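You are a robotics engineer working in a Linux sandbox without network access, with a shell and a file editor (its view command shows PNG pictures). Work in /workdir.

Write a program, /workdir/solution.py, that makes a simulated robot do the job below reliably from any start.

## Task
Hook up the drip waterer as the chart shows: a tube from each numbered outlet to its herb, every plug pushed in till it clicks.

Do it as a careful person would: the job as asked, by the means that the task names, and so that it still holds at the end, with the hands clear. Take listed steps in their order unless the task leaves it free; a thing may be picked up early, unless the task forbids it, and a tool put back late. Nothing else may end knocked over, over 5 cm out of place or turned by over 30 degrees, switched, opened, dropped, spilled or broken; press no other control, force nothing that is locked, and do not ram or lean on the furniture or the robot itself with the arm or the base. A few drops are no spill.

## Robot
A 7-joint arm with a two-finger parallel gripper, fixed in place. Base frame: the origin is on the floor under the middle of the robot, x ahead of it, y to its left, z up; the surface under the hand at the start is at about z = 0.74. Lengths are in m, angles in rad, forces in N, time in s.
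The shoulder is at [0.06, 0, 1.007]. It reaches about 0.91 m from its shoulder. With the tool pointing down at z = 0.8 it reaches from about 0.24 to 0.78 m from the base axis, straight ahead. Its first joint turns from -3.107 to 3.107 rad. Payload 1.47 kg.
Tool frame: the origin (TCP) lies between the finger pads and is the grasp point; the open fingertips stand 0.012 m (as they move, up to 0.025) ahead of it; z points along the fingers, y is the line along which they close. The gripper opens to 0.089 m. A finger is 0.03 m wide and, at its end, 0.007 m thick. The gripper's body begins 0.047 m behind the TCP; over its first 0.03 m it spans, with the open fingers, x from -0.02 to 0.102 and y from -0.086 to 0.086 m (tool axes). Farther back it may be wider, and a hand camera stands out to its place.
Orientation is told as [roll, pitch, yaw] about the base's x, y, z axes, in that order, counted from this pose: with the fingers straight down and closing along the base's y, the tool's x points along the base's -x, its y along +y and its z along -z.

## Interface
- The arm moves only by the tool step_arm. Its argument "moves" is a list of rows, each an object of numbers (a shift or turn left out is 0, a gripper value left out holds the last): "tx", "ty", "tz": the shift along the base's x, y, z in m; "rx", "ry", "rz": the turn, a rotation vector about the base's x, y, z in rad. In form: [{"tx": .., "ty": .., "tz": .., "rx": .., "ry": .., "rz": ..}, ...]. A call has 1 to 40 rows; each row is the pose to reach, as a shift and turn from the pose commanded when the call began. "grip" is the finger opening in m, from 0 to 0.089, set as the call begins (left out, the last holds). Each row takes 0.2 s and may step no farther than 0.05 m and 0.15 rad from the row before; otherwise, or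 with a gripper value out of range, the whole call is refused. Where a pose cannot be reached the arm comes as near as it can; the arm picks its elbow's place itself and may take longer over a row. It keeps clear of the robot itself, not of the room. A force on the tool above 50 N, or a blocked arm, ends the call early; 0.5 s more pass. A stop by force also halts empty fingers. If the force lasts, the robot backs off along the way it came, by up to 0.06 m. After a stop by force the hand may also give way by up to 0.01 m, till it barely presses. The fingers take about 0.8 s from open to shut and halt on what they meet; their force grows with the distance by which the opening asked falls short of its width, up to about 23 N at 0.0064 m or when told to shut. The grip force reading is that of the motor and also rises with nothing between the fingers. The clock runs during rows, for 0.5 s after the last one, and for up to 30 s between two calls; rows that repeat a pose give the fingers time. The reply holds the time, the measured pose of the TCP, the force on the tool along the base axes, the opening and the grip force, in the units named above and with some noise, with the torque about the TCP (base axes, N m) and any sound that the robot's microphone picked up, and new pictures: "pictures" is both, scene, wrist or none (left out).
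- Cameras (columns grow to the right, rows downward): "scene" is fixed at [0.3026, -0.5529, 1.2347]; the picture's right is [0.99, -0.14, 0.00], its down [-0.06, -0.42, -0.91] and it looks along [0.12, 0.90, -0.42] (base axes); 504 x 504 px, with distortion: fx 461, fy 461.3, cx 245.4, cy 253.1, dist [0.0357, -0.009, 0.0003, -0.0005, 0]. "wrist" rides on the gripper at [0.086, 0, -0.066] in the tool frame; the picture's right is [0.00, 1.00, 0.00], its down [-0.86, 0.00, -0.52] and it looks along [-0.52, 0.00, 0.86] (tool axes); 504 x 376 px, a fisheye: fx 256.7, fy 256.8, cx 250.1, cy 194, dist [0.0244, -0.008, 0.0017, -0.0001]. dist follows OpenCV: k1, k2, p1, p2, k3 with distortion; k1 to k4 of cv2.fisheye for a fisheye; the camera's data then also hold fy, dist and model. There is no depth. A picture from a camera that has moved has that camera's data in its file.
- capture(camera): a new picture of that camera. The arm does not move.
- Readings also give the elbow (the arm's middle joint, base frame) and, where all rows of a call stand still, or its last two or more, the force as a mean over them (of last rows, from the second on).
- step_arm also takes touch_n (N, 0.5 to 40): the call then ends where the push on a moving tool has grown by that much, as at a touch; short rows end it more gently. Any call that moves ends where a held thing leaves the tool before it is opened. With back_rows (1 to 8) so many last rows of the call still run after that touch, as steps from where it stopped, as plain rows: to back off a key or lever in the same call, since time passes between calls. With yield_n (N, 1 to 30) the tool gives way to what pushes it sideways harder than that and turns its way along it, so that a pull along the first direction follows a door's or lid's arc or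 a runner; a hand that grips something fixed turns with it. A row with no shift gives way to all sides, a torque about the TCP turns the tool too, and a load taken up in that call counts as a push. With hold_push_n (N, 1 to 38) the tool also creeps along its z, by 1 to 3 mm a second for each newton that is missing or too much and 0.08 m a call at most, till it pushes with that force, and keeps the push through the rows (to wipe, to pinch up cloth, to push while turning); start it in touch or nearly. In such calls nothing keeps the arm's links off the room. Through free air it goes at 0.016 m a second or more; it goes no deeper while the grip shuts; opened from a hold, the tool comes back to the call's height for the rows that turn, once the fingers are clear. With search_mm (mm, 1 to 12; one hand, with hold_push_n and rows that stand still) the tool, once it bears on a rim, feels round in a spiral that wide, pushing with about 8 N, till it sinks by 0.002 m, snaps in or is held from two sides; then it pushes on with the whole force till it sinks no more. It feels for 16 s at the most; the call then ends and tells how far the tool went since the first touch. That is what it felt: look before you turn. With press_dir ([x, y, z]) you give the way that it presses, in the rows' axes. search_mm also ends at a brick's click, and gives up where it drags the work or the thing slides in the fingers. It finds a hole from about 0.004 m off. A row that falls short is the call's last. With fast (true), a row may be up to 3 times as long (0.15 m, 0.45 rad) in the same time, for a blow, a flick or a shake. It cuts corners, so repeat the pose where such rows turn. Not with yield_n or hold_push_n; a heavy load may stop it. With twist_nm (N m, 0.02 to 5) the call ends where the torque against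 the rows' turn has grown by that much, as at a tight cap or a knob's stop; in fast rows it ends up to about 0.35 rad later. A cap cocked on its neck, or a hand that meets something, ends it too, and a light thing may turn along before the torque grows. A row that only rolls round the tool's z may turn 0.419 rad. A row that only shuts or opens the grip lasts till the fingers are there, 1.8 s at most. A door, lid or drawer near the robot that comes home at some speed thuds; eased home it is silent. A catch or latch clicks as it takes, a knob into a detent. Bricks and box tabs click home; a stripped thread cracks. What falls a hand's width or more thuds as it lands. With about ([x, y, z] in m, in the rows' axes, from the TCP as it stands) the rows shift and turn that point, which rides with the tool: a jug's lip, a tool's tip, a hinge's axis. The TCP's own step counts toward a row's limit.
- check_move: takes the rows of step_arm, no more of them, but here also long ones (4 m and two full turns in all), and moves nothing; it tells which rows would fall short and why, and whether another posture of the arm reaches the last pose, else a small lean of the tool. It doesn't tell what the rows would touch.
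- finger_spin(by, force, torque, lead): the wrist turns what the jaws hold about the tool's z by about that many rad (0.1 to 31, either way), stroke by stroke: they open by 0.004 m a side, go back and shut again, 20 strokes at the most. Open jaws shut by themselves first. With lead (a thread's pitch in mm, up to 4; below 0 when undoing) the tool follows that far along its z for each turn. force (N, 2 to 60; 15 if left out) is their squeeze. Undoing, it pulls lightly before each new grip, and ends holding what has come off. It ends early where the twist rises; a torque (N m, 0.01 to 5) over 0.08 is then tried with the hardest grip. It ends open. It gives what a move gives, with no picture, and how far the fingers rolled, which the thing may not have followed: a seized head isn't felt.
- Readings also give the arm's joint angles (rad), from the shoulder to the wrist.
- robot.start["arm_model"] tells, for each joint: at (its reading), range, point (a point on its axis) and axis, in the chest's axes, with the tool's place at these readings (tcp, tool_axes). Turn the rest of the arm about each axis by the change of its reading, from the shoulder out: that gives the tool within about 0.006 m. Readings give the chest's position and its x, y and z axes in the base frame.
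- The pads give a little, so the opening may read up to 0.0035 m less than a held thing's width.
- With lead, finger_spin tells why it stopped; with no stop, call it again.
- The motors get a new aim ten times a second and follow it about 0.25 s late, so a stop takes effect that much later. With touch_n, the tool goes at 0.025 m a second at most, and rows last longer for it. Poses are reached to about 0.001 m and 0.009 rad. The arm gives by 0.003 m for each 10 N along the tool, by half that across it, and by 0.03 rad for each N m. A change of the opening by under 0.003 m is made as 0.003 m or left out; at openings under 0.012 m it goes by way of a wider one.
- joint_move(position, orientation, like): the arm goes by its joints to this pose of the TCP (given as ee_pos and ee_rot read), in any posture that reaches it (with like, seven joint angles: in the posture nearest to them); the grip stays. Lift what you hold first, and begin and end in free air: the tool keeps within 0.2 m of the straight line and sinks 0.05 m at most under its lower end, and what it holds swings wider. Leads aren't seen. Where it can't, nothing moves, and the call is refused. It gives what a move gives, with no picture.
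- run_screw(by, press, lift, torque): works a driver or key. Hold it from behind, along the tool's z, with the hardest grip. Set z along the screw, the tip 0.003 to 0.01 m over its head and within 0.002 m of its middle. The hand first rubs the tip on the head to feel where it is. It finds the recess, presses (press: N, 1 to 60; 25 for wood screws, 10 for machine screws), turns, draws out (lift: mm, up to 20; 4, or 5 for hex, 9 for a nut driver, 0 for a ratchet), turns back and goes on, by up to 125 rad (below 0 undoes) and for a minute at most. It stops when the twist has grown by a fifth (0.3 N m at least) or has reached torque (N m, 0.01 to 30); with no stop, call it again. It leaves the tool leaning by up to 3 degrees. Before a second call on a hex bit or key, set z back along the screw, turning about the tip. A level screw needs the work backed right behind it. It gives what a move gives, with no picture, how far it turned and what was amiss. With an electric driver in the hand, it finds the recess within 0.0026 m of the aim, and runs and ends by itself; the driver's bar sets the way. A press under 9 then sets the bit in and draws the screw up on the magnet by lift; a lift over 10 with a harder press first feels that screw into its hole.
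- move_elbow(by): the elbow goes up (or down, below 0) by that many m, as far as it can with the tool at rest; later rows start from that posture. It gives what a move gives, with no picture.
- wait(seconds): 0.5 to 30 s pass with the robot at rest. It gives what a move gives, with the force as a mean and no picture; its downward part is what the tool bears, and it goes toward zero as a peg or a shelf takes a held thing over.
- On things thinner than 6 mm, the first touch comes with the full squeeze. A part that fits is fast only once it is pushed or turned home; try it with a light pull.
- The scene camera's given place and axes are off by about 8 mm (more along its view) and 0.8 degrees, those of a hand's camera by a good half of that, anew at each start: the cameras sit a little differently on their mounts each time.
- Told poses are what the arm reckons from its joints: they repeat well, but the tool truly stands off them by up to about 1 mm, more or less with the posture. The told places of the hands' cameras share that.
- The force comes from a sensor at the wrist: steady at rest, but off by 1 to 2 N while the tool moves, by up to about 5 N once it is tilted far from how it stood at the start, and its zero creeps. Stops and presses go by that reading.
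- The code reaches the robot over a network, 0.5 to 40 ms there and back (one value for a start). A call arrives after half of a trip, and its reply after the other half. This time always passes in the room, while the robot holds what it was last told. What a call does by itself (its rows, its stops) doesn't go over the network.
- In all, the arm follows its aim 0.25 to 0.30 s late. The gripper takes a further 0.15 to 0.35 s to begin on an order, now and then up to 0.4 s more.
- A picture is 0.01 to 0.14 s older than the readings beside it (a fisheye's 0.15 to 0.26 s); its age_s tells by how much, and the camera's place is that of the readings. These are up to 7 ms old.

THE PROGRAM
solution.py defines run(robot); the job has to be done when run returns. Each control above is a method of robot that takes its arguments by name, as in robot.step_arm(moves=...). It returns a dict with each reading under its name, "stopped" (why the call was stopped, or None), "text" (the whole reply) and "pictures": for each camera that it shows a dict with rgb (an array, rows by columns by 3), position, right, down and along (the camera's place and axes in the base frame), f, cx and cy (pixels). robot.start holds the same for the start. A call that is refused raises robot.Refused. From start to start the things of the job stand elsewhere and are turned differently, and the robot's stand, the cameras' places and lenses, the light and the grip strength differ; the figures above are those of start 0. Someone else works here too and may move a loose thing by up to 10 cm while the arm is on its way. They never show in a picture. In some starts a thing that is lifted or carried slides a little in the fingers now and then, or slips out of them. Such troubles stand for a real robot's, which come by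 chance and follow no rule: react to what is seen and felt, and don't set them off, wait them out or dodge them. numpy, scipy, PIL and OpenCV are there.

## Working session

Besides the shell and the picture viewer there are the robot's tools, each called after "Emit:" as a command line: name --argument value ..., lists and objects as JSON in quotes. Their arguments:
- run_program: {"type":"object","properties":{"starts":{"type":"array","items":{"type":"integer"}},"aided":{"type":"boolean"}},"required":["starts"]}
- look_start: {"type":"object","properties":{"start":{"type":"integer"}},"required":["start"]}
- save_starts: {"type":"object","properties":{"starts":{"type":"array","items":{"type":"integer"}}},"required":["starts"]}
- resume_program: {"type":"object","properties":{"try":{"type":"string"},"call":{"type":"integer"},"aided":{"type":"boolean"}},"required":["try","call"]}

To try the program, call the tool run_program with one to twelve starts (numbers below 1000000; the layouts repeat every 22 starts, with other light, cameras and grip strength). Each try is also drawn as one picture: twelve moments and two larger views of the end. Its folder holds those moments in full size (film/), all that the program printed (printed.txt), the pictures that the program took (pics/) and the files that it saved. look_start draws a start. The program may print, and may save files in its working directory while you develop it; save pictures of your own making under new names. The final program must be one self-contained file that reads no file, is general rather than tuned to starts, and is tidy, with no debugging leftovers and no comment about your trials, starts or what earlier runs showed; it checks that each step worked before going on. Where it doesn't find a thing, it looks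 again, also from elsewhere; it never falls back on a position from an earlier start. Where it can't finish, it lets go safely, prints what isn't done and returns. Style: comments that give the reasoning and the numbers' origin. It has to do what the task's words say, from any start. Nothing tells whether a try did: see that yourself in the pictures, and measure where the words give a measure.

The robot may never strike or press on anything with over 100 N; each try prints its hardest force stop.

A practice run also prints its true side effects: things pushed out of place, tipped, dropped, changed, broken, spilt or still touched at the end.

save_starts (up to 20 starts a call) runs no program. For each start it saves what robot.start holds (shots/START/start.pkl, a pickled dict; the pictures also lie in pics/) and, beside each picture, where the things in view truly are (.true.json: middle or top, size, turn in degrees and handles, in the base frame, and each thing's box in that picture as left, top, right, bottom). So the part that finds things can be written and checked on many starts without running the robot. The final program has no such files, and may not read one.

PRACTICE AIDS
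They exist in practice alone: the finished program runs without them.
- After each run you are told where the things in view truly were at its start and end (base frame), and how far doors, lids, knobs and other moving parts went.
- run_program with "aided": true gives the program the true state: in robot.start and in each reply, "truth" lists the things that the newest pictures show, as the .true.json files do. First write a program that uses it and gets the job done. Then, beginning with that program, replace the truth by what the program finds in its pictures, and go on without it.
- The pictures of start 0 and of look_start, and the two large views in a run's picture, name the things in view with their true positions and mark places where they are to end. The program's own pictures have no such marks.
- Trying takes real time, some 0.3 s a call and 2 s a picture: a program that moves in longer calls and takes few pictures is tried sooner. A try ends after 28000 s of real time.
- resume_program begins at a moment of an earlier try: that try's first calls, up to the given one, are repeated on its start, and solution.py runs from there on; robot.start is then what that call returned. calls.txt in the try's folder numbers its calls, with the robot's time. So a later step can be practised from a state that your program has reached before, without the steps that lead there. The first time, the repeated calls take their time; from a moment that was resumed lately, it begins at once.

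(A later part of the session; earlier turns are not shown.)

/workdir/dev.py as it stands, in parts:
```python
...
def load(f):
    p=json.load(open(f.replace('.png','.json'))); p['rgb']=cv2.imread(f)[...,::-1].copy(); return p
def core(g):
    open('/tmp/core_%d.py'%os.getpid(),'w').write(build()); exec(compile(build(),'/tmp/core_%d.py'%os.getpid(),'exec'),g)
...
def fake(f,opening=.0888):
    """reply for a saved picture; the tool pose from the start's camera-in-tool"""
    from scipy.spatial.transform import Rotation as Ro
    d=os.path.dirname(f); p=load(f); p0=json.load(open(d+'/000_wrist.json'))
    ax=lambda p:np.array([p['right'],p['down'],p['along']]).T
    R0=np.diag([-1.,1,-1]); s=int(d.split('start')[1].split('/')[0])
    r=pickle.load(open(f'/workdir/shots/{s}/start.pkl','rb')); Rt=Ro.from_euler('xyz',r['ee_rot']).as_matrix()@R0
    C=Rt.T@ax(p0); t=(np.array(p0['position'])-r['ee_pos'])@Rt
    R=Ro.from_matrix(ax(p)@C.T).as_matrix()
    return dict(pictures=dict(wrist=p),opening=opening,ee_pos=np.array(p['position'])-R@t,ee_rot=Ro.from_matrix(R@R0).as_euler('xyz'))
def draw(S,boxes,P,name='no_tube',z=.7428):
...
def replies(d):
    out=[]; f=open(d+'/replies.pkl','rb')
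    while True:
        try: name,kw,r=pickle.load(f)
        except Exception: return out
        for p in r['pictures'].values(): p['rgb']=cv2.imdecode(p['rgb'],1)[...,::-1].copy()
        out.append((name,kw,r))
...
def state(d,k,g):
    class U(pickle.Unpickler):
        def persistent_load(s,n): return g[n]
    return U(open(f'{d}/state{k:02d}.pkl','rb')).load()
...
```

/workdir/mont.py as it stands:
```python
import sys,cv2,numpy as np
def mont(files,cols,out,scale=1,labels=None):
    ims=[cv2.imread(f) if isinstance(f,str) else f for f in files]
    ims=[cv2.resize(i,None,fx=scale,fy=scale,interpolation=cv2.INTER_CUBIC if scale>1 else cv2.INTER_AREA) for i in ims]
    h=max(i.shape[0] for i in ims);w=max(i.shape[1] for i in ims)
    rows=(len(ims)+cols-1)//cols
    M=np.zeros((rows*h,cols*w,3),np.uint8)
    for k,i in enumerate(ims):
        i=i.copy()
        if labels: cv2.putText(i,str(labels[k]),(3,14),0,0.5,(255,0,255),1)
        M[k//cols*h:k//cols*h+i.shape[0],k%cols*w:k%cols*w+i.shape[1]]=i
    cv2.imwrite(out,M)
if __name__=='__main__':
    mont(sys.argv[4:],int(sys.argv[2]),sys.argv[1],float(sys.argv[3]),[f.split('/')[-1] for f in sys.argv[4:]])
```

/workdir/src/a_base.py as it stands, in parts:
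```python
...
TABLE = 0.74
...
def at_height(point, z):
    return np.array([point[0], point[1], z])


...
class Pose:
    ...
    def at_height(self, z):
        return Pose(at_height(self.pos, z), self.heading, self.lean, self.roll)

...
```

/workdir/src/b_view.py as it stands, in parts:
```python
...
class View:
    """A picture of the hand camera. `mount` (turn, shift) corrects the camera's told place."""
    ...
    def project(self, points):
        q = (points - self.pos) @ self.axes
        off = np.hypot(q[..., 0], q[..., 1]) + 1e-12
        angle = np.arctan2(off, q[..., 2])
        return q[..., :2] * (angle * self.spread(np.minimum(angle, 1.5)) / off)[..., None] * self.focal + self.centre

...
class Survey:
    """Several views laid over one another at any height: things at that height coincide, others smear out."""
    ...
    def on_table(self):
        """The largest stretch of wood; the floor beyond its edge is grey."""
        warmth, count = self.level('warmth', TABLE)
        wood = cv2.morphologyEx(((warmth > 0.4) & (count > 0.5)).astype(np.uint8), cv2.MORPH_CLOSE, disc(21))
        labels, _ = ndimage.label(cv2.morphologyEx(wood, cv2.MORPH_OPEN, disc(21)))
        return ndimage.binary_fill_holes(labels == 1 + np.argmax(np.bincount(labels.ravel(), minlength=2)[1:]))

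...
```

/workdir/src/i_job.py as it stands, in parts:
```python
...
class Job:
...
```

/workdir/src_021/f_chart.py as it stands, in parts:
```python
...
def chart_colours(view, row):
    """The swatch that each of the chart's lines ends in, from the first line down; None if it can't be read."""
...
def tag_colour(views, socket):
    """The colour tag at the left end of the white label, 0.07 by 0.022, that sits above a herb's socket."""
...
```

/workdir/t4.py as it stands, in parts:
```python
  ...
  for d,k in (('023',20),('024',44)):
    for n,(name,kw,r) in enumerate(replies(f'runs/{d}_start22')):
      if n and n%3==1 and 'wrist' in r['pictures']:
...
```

View /workdir/v/a.png

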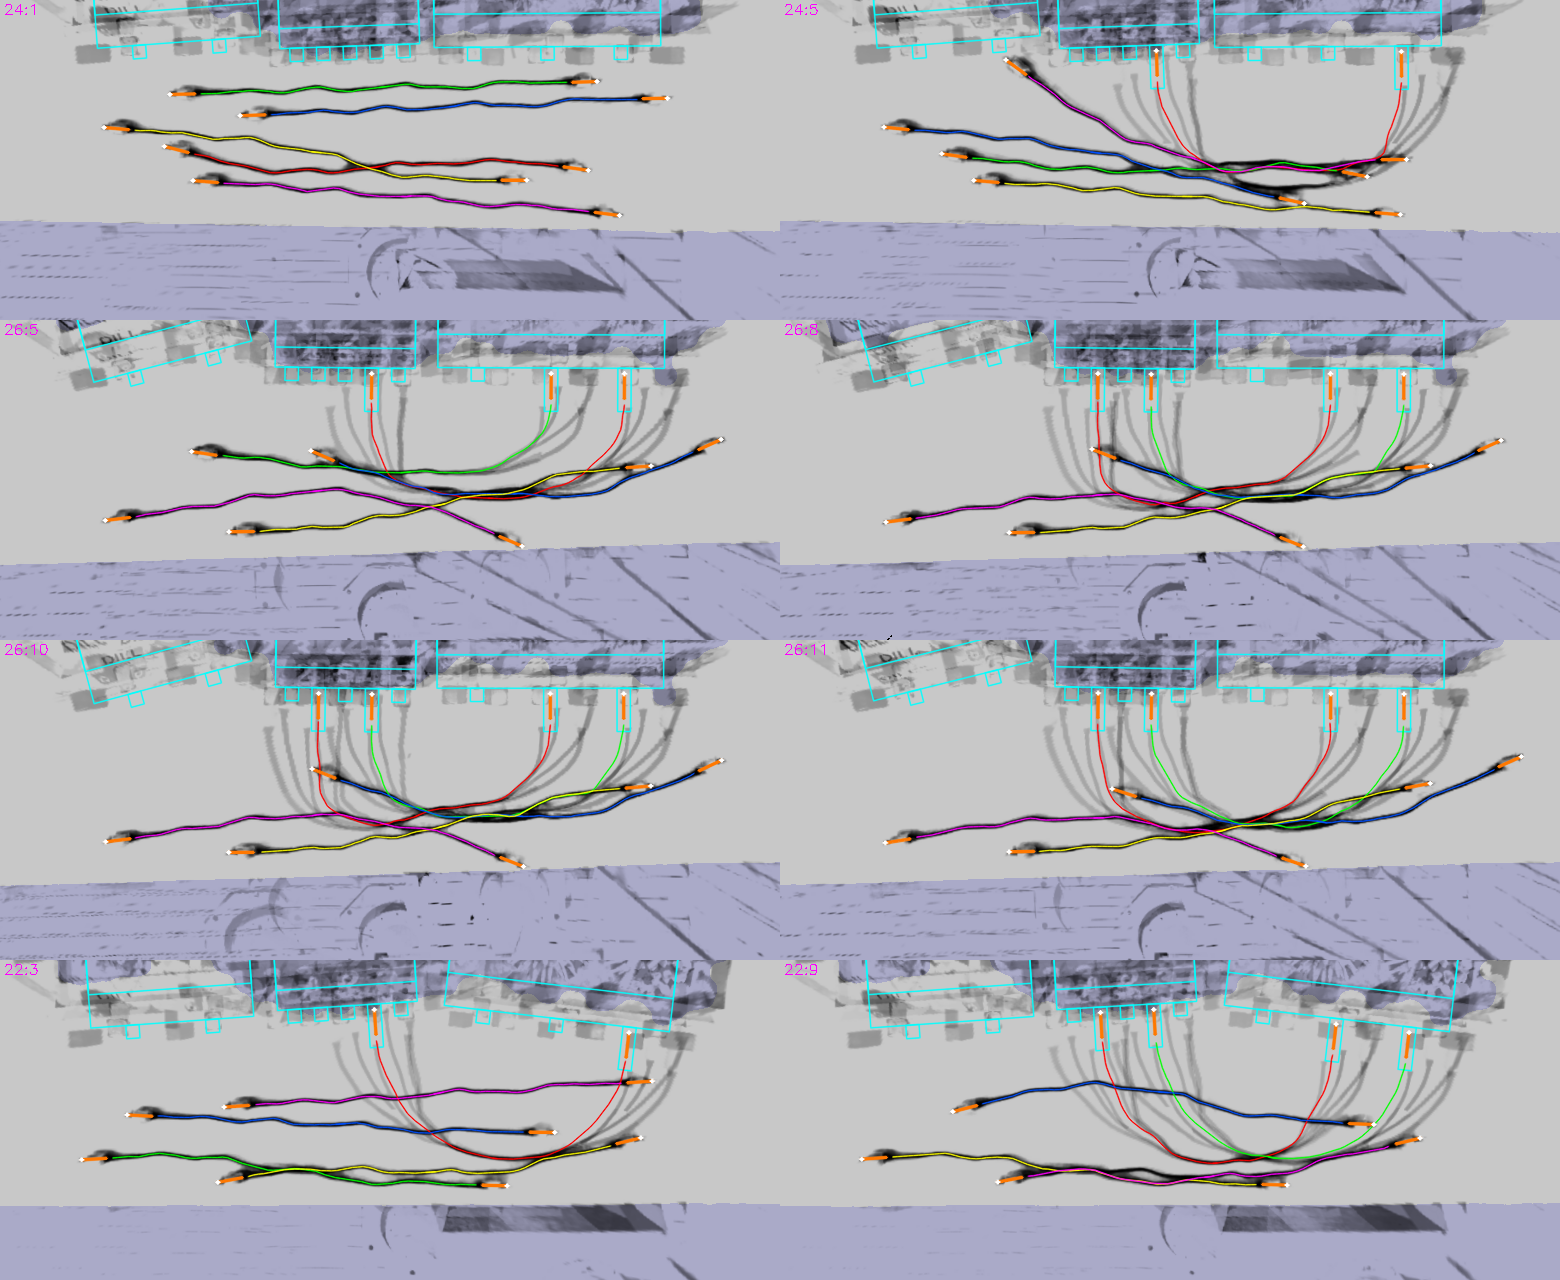

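```bash
cd /workdir && cat > off.py <<'E'
from dev import *
core(globals()); say=lambda *a:print('   ',*a); keep=lambda *a:None
np.set_printoptions(precision=3,suppress=True,linewidth=200)
_R={}
def rep(d):
    if d not in _R:
        _R.clear(); out=[]; f=open(f'runs/{d}/replies.pkl','rb')
        while True:
            try: out.append(pickle.load(f))
            except Exception: break
        _R[d]=out
    return _R[d]
def reply(d,n):
    r=dict(rep(d)[n][2]); r['pictures']={c:dict(p,rgb=cv2.imdecode(p['rgb'],1)[...,::-1].copy()) for c,p in r['pictures'].items()}; return r
def job_at(d,k):
    s=state(f'runs/{d}',k,globals()); j=Job(type('R',(),dict(start=reply(d,s['calls'][-1])))()); b=j.bench
    b.mount,b.boxes,b.row,b.partner,b.plugs=s['mount'],s['boxes'],s['row'],s['partner'],s['plugs']; b.old=s['old']; b.calls=s['calls']
    b.survey=Survey([View(reply(d,n),b.mount) for n in s['calls']],b.row)
    b.to_edge=ndimage.distance_transform_edt(b.survey.on_table())*b.survey.STEP
    return j
def before_line(d,text):
    "call numbers of the last picture before each log line that begins so, with the stock number"
    out=[];n=k=0
    for l in open(f'runs/{d}/log.txt'):
        if l.startswith('  #') and ' PIC ' in l: n=int(l.split()[0][1:])
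        if l.startswith('stock'): k=int(l.split()[1])
        if l.startswith(text): out.append((n,k))
    return out
def bgr(v): return np.clip(v.rgb[...,::-1],0,255).astype(np.uint8)
def grey(a): return cv2.cvtColor(np.clip(a*255,0,255).astype(np.uint8),cv2.COLOR_GRAY2BGR)
E
cat > t13.py <<'E'
from off import *
ims=[]
d='026_start26'
for n,k in before_line(d,'unfit'):
    s=state('runs/'+d,k,globals()); v=View(reply(d,n),s['mount']); c=v.project(at_height(v.pos,TABLE)).astype(int)
    w=np.s_[max(c[1]-60,0):c[1]+60,c[0]-65:c[0]+65]
    ims+=[cv2.resize(x[w],None,fx=2,fy=2) for x in(bgr(v),grey(v.rubber),grey(v.orange))]
mont(ims,6,'v/a.png')
ims=[]
for d in('026_start23','026_start25'):
    s=state('runs/'+d,1,globals()); V=[View(reply(d,n),s['mount']) for n in s['calls']]
    herbs=[x for b in s['boxes'][1:] for x in b.sockets]
    tags=[tag_colour(V,h) for h in herbs]; print(np.array([t if t is not None else [0,0,0] for t in tags]))
    for n in range(s['calls'][-1]+1,23):
        r=reply(d,n)
        if r['pictures'] and r['ee_pos'][2]>1.1:
            v=View(r,s['mount']); sw=chart_colours(v,s['row']); print(d,n,None if sw is None else sw.round(2).tolist())
            if len(ims)%2==0 or n>19: ims.append(bgr(v))
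mont(ims[:4],4,'v/b.png',.75)
a,b=cv2.imread('v/a.png'),cv2.imread('v/b.png'); W=max(a.shape[1],b.shape[1])
cv2.imwrite('v/a.png',np.vstack([np.pad(x,((0,0),(0,W-x.shape[1]),(0,0))) for x in(a,b)]))
E
python t13.py
```

```text
[[0.145 0.292 0.563]
 [0.327 0.217 0.455]
 [0.    0.    0.   ]
 [0.479 0.397 0.123]
 [0.601 0.207 0.192]]
026_start23 11 [[0.5799999833106995, 0.2199999988079071, 0.20000000298023224], [0.33000001311302185, 0.2199999988079071, 0.44999998807907104], [0.44999998807907104, 0.4000000059604645, 0.14000000059604645], [0.5199999809265137, 0.3199999928474426, 0.1599999964237213], [0.1599999964237213, 0.3100000023841858, 0.5299999713897705]]
026_start23 14 [[0.5799999833106995, 0.2199999988079071, 0.20000000298023224], [0.33000001311302185, 0.20999999344348907, 0.44999998807907104], [0.44999998807907104, 0.4000000059604645, 0.15000000596046448], [0.5199999809265137, 0.3199999928474426, 0.1599999964237213], [0.1599999964237213, 0.30000001192092896, 0.5299999713897705]]
026_start23 17 [[0.5699999928474426, 0.2199999988079071, 0.20999999344348907], [0.33000001311302185, 0.2199999988079071, 0.44999998807907104], [0.44999998807907104, 0.4000000059604645, 0.15000000596046448], [0.5199999809265137, 0.3199999928474426, 0.1599999964237213], [0.17000000178813934, 0.3100000023841858, 0.5199999809265137]]
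026_start23 20 [[0.5600000023841858, 0.23000000417232513, 0.20999999344348907], [0.33000001311302185, 0.2199999988079071, 0.44999998807907104], [0.4399999976158142, 0.38999998569488525, 0.1599999964237213], [0.5099999904632568, 0.3199999928474426, 0.17000000178813934], [0.17000000178813934, 0.30000001192092896, 0.5199999809265137]]
[[0.161 0.301 0.538]
 [0.334 0.238 0.429]
 [0.    0.    0.   ]
 [0.459 0.401 0.14 ]
 [0.597 0.212 0.191]]
026_start25 11 [[0.550000011920929, 0.23999999463558197, 0.2199999988079071], [0.3400000035762787, 0.23000000417232513, 0.4300000071525574], [0.4399999976158142, 0.4000000059604645, 0.1599999964237213], [0.5, 0.33000001311302185, 0.17000000178813934], [0.1899999976158142, 0.3100000023841858, 0.5]]
026_start25 14 [[0.5400000214576721, 0.23999999463558197, 0.2199999988079071], [0.3400000035762787, 0.23000000417232513, 0.4300000071525574], [0.4399999976158142, 0.4000000059604645, 0.17000000178813934], [0.49000000953674316, 0.33000001311302185, 0.18000000715255737], [0.1899999976158142, 0.3199999928474426, 0.49000000953674316]]
026_start25 17 [[0.550000011920929, 0.23000000417232513, 0.2199999988079071], [0.3400000035762787, 0.23000000417232513, 0.4300000071525574], [0.44999998807907104, 0.4000000059604645, 0.15000000596046448], [0.5, 0.33000001311302185, 0.1599999964237213], [0.18000000715255737, 0.3199999928474426, 0.5]]
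026_start25 20 [[0.5199999809265137, 0.25, 0.23000000417232513], [0.3400000035762787, 0.23999999463558197, 0.41999998688697815], [0.4300000071525574, 0.38999998569488525, 0.1899999976158142], [0.4699999988079071, 0.33000001311302185, 0.20000000298023224], [0.20999999344348907, 0.3100000023841858, 0.47999998927116394]]
```

View /workdir/v/a.png

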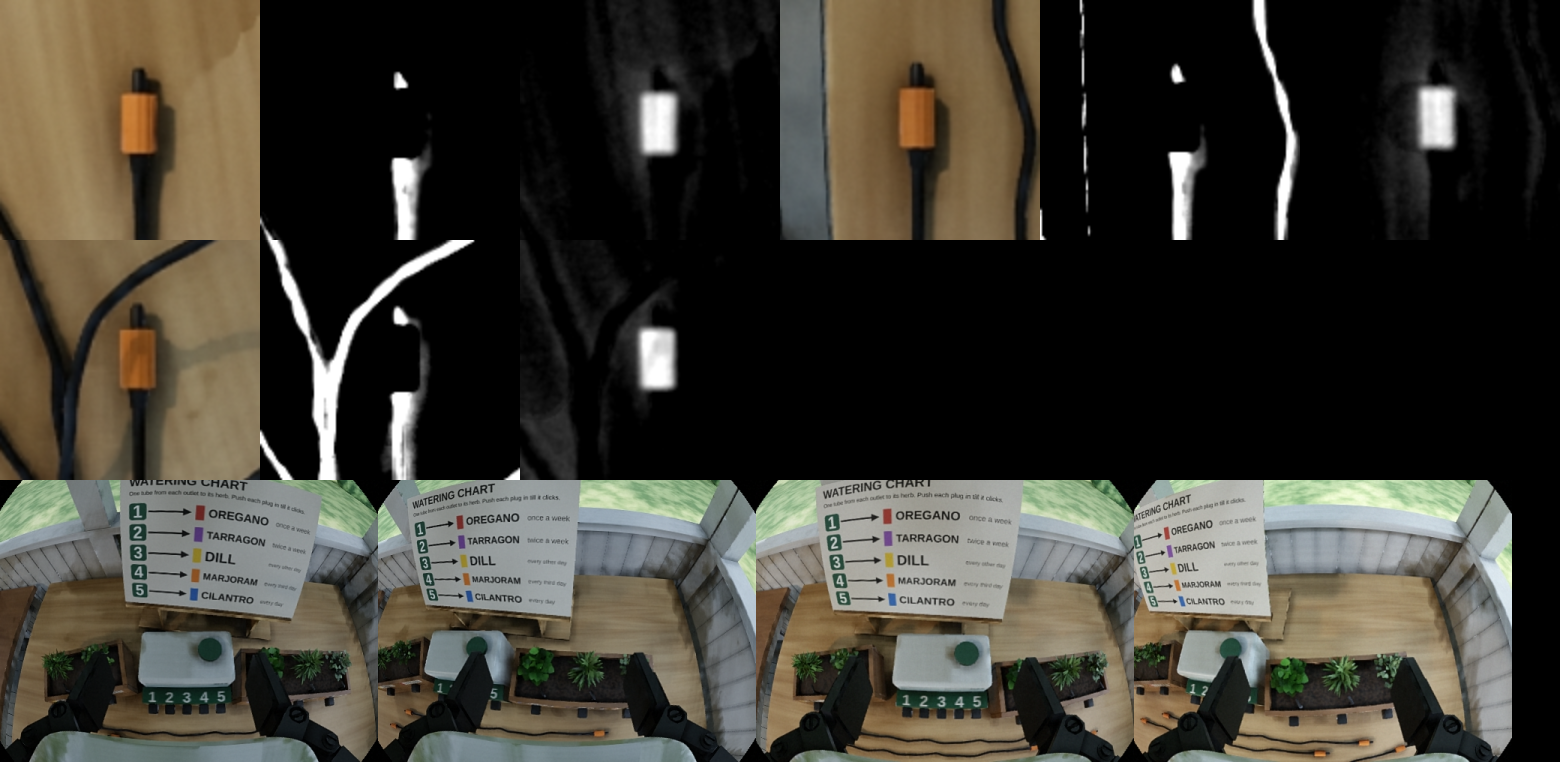

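```bash
cd /workdir && wc -l src/*.py && cat src/a_*.py src/b_*.py
```

```text
  197 src/a_base.py
  184 src/b_view.py
  203 src/c_plugs.py
  136 src/d_boxes.py
  136 src/e_tubes.py
   63 src/f_chart.py
  195 src/g_grasp.py
  171 src/h_bench.py
  451 src/i_job.py
 1736 total
import itertools

import cv2
import numpy as np
from scipy import ndimage
from scipy.optimize import least_squares, linear_sum_assignment
from scipy.spatial import cKDTree
from scipy.spatial.transform import Rotation

TABLE = 0.74
SHOULDER = np.array([0.06, 0.0, 1.007])
UP = np.array([0.0, 0.0, 1.0])
DEG = np.pi / 180
CAMERA_IN_TOOL = np.array([0.086, 0.0, -0.066])
WIDE_OPEN = 0.089
FREE_Z = TABLE + 0.23       # of the TCP: the fingertips then pass 0.03 over the herbs

# Sizes of the kit's parts, which are the same wherever they lie.
PLUG_R = 0.0075             # the plug's orange body
BODY = 0.025                # its length
STEM = 0.012                # the black stem that goes into a socket
STEM_R = 0.003
COLLAR = 0.010              # the black collar at the tube's end of the body
TUBE_R = 0.00275
TUBE_LENGTH = 0.554         # from collar to collar
SOCKET_Z = TABLE + 0.0617   # the axis of every socket
CUBE = 0.020                # a socket is a hole in a black cube of this size


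def ahead(heading):
    return np.array([np.cos(heading), np.sin(heading), 0.0])


def left_of(heading):
    return ahead(heading + np.pi / 2)


def wrap(angle):
    return (angle + np.pi) % (2 * np.pi) - np.pi


def bearing(vector):
    return np.arctan2(vector[..., 1], vector[..., 0])


def norm(vectors):
    return np.linalg.norm(vectors, axis=-1)


def at_height(point, z):
    return np.array([point[0], point[1], z])


# ---------------------------------------------------------------- the arm

FINGERS_DOWN = np.diag([1.0, -1.0, -1.0])


def attitude(heading, lean=0.0, roll=0.0):
    """Tool axes with the camera ahead along `heading`, the hand leaning back and rolled to the right."""
    return Rotation.from_euler('ZXY', [heading, roll, -lean]).as_matrix() @ FINGERS_DOWN


def tool_axes(reply):
    return Rotation.from_euler('xyz', reply['ee_rot']).as_matrix() @ np.diag([-1.0, 1.0, -1.0])


class Pose:
    def __init__(self, pos, heading, lean=0.0, roll=0.0):
        self.pos, self.heading, self.lean, self.roll = np.array(pos, float), heading, lean, roll

    @property
    def axes(self):
        return attitude(self.heading, self.lean, self.roll)

    def shifted(self, shift):
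        return Pose(self.pos + shift, self.heading, self.lean, self.roll)

    def at_height(self, z):
        return Pose(at_height(self.pos, z), self.heading, self.lean, self.roll)

    def wrist_turn(self):
        """About the reading of the last joint, which is 0 with the camera facing away from the base."""
        return wrap(bearing(self.pos - SHOULDER) - self.heading)

    def stretch(self):
        """Shoulder to wrist centre, which sits 0.247 behind the TCP and 0.076 to the side (arm model)."""
        z = self.axes[:, 2]
        out = self.pos - 0.247 * z - SHOULDER
        side = out - z * (out @ z)
        return norm(out - 0.076 * side / norm(side))

    def within_reach(self, least=0.21, most=0.63):
        """The pose, moved toward or away from the base until the arm is neither folded up nor stretched out."""
        pose, outward = self, 0.005 * ahead(bearing(self.pos - SHOULDER))
        while pose.stretch() > most and norm((pose.pos - SHOULDER)[:2]) > 0.1:
            pose = pose.shifted(-outward)
        while pose.stretch() < least:
            pose = pose.shifted(outward)
        return pose


class Arm:
    def __init__(self, robot):
        self.robot, self.reply = robot, robot.start

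    @property
    def pos(self):
        return np.array(self.reply['ee_pos'])

    @property
    def axes(self):
        return tool_axes(self.reply)

    @property
    def pose(self):
        heading, roll, pitch = Rotation.from_matrix(self.axes @ FINGERS_DOWN).as_euler('ZXY')
        return Pose(self.pos, heading, -pitch, roll)

    @property
    def force(self):
        return np.array(self.reply.get('mean force') or self.reply['wrist_force'])

    @property
    def opening(self):
        return self.reply['opening']

    def step(self, rows, **options):
        keys = ('tx', 'ty', 'tz', 'rx', 'ry', 'rz')
        self.reply = self.robot.step_arm(moves=[dict(zip(keys, map(float, row))) for row in rows], **options)
        return self.reply

    def shift(self, shift, rows=1, rest=0, **options):
        return self.step([np.asarray(shift) * min(i + 1, rows) / rows for i in range(rows + rest)], **options)

    @property
    def wrist_turn(self):
        joint = self.reply['joint angles'][6]
        return joint + wrap(self.pose.wrist_turn() - joint)

    @staticmethod
    def yaw_between(start, goal, turn):
        """The change of heading, taken the way round that keeps the last joint off its stops."""
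        swing = wrap(bearing(goal.pos - SHOULDER) - bearing(start.pos - SHOULDER))
        yaw = wrap(goal.heading - start.heading)
        return yaw + 2 * np.pi * np.round((turn + swing - yaw - goal.wrist_turn()) / (2 * np.pi))

    def path(self, goals, pace):
        """Poses along straight lines through the goals, `pace` metres or three times as many radians apart."""
        start, turn, poses = self.pose, self.wrist_turn, []
        for goal in goals:
            change = np.array([self.yaw_between(start, goal, turn), goal.lean - start.lean, goal.roll - start.roll])
            count = int(np.ceil(max(1, norm(goal.pos - start.pos) / pace, np.abs(change).sum() / (3 * pace))))
            poses += [Pose(start.pos + (goal.pos - start.pos) * t, *([start.heading, start.lean, start.roll] + change * t))
                      for t in np.arange(1, count + 1) / count]
            start, turn = goal, goal.wrist_turn()
        return poses

    def rows_for(self, poses):
        pos, axes = self.pos, self.axes
        return [np.r_[p.pos - pos, Rotation.from_matrix(p.axes @ axes.T).as_rotvec()] for p in poses]

    def move(self, *goals, pace=0.045, rest=0, **options):
        """Goes through the goals in straight lines; True if it got to the last one."""
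        poses = self.path(goals, pace)
        while poses:
            part, poses = poses[:20], poses[20:]
            if poses:
                self.step(self.rows_for(part), **{k: v for k, v in options.items() if k != 'pictures'})
            else:
                self.step(self.rows_for(part + part[-1:] * rest), **options)
            if self.reply['stopped'] or norm(self.pos - part[-1].pos) > 0.004:
                return False
        return True

    def travel(self, goal, **options):
        """A move in free air, which keeps above the herbs and swings round the base rather than cutting past it."""
        ends = [self.pose, goal]
        if norm((goal.pos - self.pos)[:2]) < 0.1:
            return self.move(goal, **options)
        start, end = (p.at_height(max(p.pos[2], FREE_Z)).within_reach() for p in ends)
        near, far = (at_height(p.pos - SHOULDER, 0.0) for p in (start, end))
        swing, yaw = wrap(bearing(far) - bearing(near)), self.yaw_between(start, end, self.wrist_turn)
        vias = [start] * int(self.pos[2] < FREE_Z - 0.005)
        for t in np.linspace(0, 1, int(abs(swing) / 0.35) + 2)[1:-1]:
            pos = SHOULDER + ahead(bearing(near) + swing * t) * (norm(near) + (norm(far) - norm(near)) * t)
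            vias.append(Pose(at_height(pos, start.pos[2] + (end.pos[2] - start.pos[2]) * t), start.heading + yaw * t,
                             start.lean + (end.lean - start.lean) * t, start.roll + (end.roll - start.roll) * t).within_reach())
        return self.move(*vias, *[end] * int(goal.pos[2] < FREE_Z), goal, **options)

    def wait(self, seconds):
        self.reply = self.robot.wait(seconds=seconds)

    def raise_elbow(self):
        """Moves near the base swing the elbow out to the side bit by bit, which shows in the third joint."""
        if abs(self.reply['joint angles'][2]) > 0.6:
            self.reply = self.robot.move_elbow(by=0.2)


# ---------------------------------------------------------------- pictures

class View:
    """A picture of the hand camera. `mount` (turn, shift) corrects the camera's told place."""

    def __init__(self, reply, mount):
        picture = reply['pictures']['wrist']
        self.rgb, self.opening = np.asarray(picture['rgb'], np.float32), reply['opening']
        self.tool_pos, self.tool_axes = np.array(reply['ee_pos']), tool_axes(reply)
        u, _, vt = np.linalg.svd(np.array([picture['right'], picture['down'], picture['along']]).T)
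        self.told_axes, self.told_pos = u @ vt, np.array(picture['position'], float)
        self.focal = np.array([picture['f'], picture['fy']])
        self.centre = np.array([picture['cx'], picture['cy']])
        self.dist = np.array(picture['dist'])
        self.n = reply.get('n')  #dbg
        self.remount(mount)
        self.measure_colours()

    def measure_colours(self):
        """Colours are judged against the table's wood in the same picture, which cancels exposure and cast."""
        r, g, b = np.moveaxis(self.rgb, -1, 0)
        woody = (r > 1.03 * g) & (r < 1.45 * g) & (r > 1.25 * b) & (r > 50)
        self.wood = np.median(self.rgb[woody], axis=0) if woody.sum() > 500 else np.array([140.0, 115.0, 80.0])
        weights = np.array([0.299, 0.587, 0.114])
        self.light = (self.rgb @ weights / (self.wood @ weights)).astype(np.float32)
        # Black plastic may shine, but it stays grey, while the wood keeps its colour in the shade.
        self.warmth = np.clip((r - b) / (self.wood[0] - self.wood[2]), 0, 0.8).astype(np.float32)
        self.tone = (np.minimum(self.light, 0.8) + self.warmth) / 2
        per_metre = self.focal[0] / max(self.pos[2] - TABLE, 0.1)
        soft = cv2.GaussianBlur(self.light, (0, 0), 0.6)
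        ground = cv2.morphologyEx(soft, cv2.MORPH_CLOSE, disc(int(0.028 * per_metre)))
        # A tube shows a quarter of the brightness around it, its shadow two thirds.
        self.dark = np.clip((0.66 - self.light / np.maximum(ground, 0.05)) / 0.42, 0, 1)
        # Close up, deep shadows are told from rubber by their colour.
        soft_rgb = cv2.GaussianBlur(self.rgb, (0, 0), 0.8)
        brown = (1 - (soft_rgb[..., 2] + 3) / (soft_rgb[..., 0] + 3)) / (1 - self.wood[2] / self.wood[0])
        self.rubber = (np.clip(2 - 2 * brown, 0, 1) * np.clip(2 * self.dark, 0, 1)).astype(np.float32)
        red = cv2.GaussianBlur((r / self.wood[0] - g / self.wood[1]).astype(np.float32), (0, 0), 0.6)
        level = cv2.morphologyEx(np.maximum(red, 0), cv2.MORPH_OPEN, disc(int(0.034 * per_metre)))
        self.orange = np.clip((red - level) / 0.35, 0, 1.5)
        self.seen = self.clear_of_hand()
        self.lit = self.seen * np.clip((ground - 0.25) / 0.2, 0.05, 1)

    def clear_of_hand(self):
        """1 where the picture shows the room, 0 on the fingers, the palm and the lens's black corners."""
        rows, columns = np.indices(self.light.shape)
        mask = (np.hypot(columns - self.centre[0], rows - self.centre[1]) < 272) & (rows < 345)
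        mask = mask.astype(np.uint8)
        half = self.opening / 2
        for side in (-1, 1):
            corners = [[x, side * y, z] for x in (-0.015, 0.015) for y, z in
                       ((half, 0.02), (half + 0.012, 0.02), (half, -0.02), (0.075, -0.045))]
            hull = cv2.convexHull(self.project_tool(corners).astype(np.int32))
            cv2.fillConvexPoly(mask, hull, 0)
            cv2.polylines(mask, [hull], True, 0, 16)
        mask[:2], mask[:, :2], mask[:, -2:] = 0, 0, 0
        return mask.astype(np.float32)

    def remount(self, mount):
        self.axes = self.told_axes @ Rotation.from_rotvec(mount[:3]).as_matrix()
        self.pos = self.told_pos + self.told_axes @ mount[3:]

    def spread(self, angle):
        k, a2 = self.dist, angle * angle
        return 1 + a2 * (k[0] + a2 * (k[1] + a2 * (k[2] + a2 * k[3])))

    def project(self, points):
        q = (points - self.pos) @ self.axes
        off = np.hypot(q[..., 0], q[..., 1]) + 1e-12
        angle = np.arctan2(off, q[..., 2])
        return q[..., :2] * (angle * self.spread(np.minimum(angle, 1.5)) / off)[..., None] * self.focal + self.centre

    def project_tool(self, points):
        return self.project(self.tool_pos + np.asarray(points) @ self.tool_axes.T)

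    def ray(self, pixels):
        m = (np.asarray(pixels, float) - self.centre) / self.focal
        off = norm(m) + 1e-12
        angle = off
        for _ in range(6):
            angle = off / self.spread(angle)
        return np.concatenate([m * (np.sin(angle) / off)[..., None], np.cos(angle)[..., None]], -1) @ self.axes.T

    def on_level(self, pixels, z):
        ray = self.ray(pixels)
        return self.pos + ray * ((z - self.pos[2]) / np.minimum(ray[..., 2], -1e-3))[..., None]

    def sample(self, image, points):
        """Values of an image of this view at points of the room; 0 outside the picture."""
        pixels = self.project(points).astype(np.float32)
        flat = pixels.reshape(-1, 2)
        padded = np.zeros((-(-len(flat) // 1024) * 1024, 2), np.float32)
        padded[:len(flat)] = flat
        values = cv2.remap(image, padded.reshape(-1, 1024, 2), None, cv2.INTER_LINEAR)
        return values.reshape(len(padded), *image.shape[2:])[:len(flat)].reshape(pixels.shape[:-1] + image.shape[2:])


class Frame:
    """A level frame: u ahead along `heading`, v to its left, z as in the base frame."""

    def __init__(self, origin, heading):
        self.origin, self.heading = at_height(origin, 0.0), heading
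        self.axes = np.array([ahead(heading), left_of(heading), UP])

    def to_base(self, local):
        return self.origin + np.asarray(local, float) @ self.axes

    def to_local(self, points):
        return (np.asarray(points) - self.origin) @ self.axes.T

    def grid(self, us, vs, z):
        u, v = np.meshgrid(us, vs, indexing='ij')
        return self.to_base(np.stack([u, v, np.full_like(u, z)], -1))


def disc(width):
    return cv2.getStructuringElement(cv2.MORPH_ELLIPSE, (width | 1, width | 1))


class Survey:
    """Several views laid over one another at any height: things at that height coincide, others smear out."""
    STEP = 0.0015
    CORNER = np.array([-0.48, -0.80])
    SHAPE = (490, 1000)
    PITCH = 1 / 280     # of the straightened pictures, in metres aside per metre down

    def __init__(self, views, frame):
        self.views, self.frame, self.layers = views, frame, []
        for view in views:
            rays = frame.grid(np.arange(-400, 400) * self.PITCH, np.arange(-520, 520) * self.PITCH, -1.0) - frame.origin
            pixels = view.project(view.pos + rays).astype(np.float32)
            readable = view.lit * (1 - 0.9 * np.minimum(view.orange, 1))
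            features = dict(orange=(view.orange, view.seen), warmth=(view.warmth, view.seen),
                            dark=(view.dark, readable), no_tube=((1 - view.dark) ** 2, readable))
            self.layers.append({name: cv2.remap(np.dstack([value * weight, weight]), pixels, None, cv2.INTER_LINEAR)
                                for name, (value, weight) in features.items()})

    def level(self, name, z):
        """Mean of a feature over the views that see it, and the number of those views."""
        total = np.zeros(self.SHAPE + (2,), np.float32)
        for view, layers in zip(self.views, self.layers):
            u, v, height = self.frame.to_local(view.pos)
            scale = 1 / ((height - z) * self.PITCH)
            warp = np.array([[self.STEP * scale, 0, (self.CORNER[1] - v) * scale + 520],
                             [0, self.STEP * scale, (self.CORNER[0] - u) * scale + 400]])
            total += cv2.warpAffine(layers[name], warp, self.SHAPE[::-1], flags=cv2.INTER_LINEAR | cv2.WARP_INVERSE_MAP)
        return total[..., 0] / np.maximum(total[..., 1], 1e-3), total[..., 1]

    def on_table(self):
        """The largest stretch of wood; the floor beyond its edge is grey."""
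        warmth, count = self.level('warmth', TABLE)
        wood = cv2.morphologyEx(((warmth > 0.4) & (count > 0.5)).astype(np.uint8), cv2.MORPH_CLOSE, disc(21))
        labels, _ = ndimage.label(cv2.morphologyEx(wood, cv2.MORPH_OPEN, disc(21)))
        return ndimage.binary_fill_holes(labels == 1 + np.argmax(np.bincount(labels.ravel(), minlength=2)[1:]))

    def point(self, cell, z):
        uv = self.CORNER + np.asarray(cell) * self.STEP
        return self.frame.to_base(np.concatenate([uv, np.full(uv.shape[:-1] + (1,), z)], -1))

    def cell(self, points):
        return (self.frame.to_local(points)[..., :2] - self.CORNER) / self.STEP


def tube_bundle(view):
    """Frame at the middle of the tubes that one picture shows, facing across them and away from the robot."""
    step = 0.0025
    span = np.arange(-0.6, 0.6, step)
    points = Frame(view.pos, 0.0).grid(span, span, TABLE + TUBE_R)
    rgb = view.sample(view.rgb, points)
    # Closing wipes out whatever is thin and dark; a tube is such a line with yellow-brown wood all round.
    ground = cv2.morphologyEx(rgb, cv2.MORPH_CLOSE, disc(9))
    wood = (ground[..., 0] > 1.3 * ground[..., 2]) & (ground[..., 0] > ground[..., 1]) & (ground[..., 0] > 70)
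    line = (rgb[..., 0] < 0.55 * ground[..., 0]) & ndimage.binary_erosion(wood, iterations=2)
    labels, _ = ndimage.label(line, np.ones((3, 3)))
    line &= np.bincount(labels.ravel())[labels] > 100
    if line.sum() < 400:
        return None
    soft = cv2.GaussianBlur(line.astype(np.float32), (0, 0), 1.5)
    gx, gy = np.gradient(soft)
    heading = 0.5 * np.arctan2(2 * (gx * gy).sum(), (gx * gx - gy * gy).sum())
    middle = np.median(points[line], axis=0)
    return Frame(middle, heading if ahead(heading) @ (middle - SHOULDER) > 0 else wrap(heading + np.pi))
```

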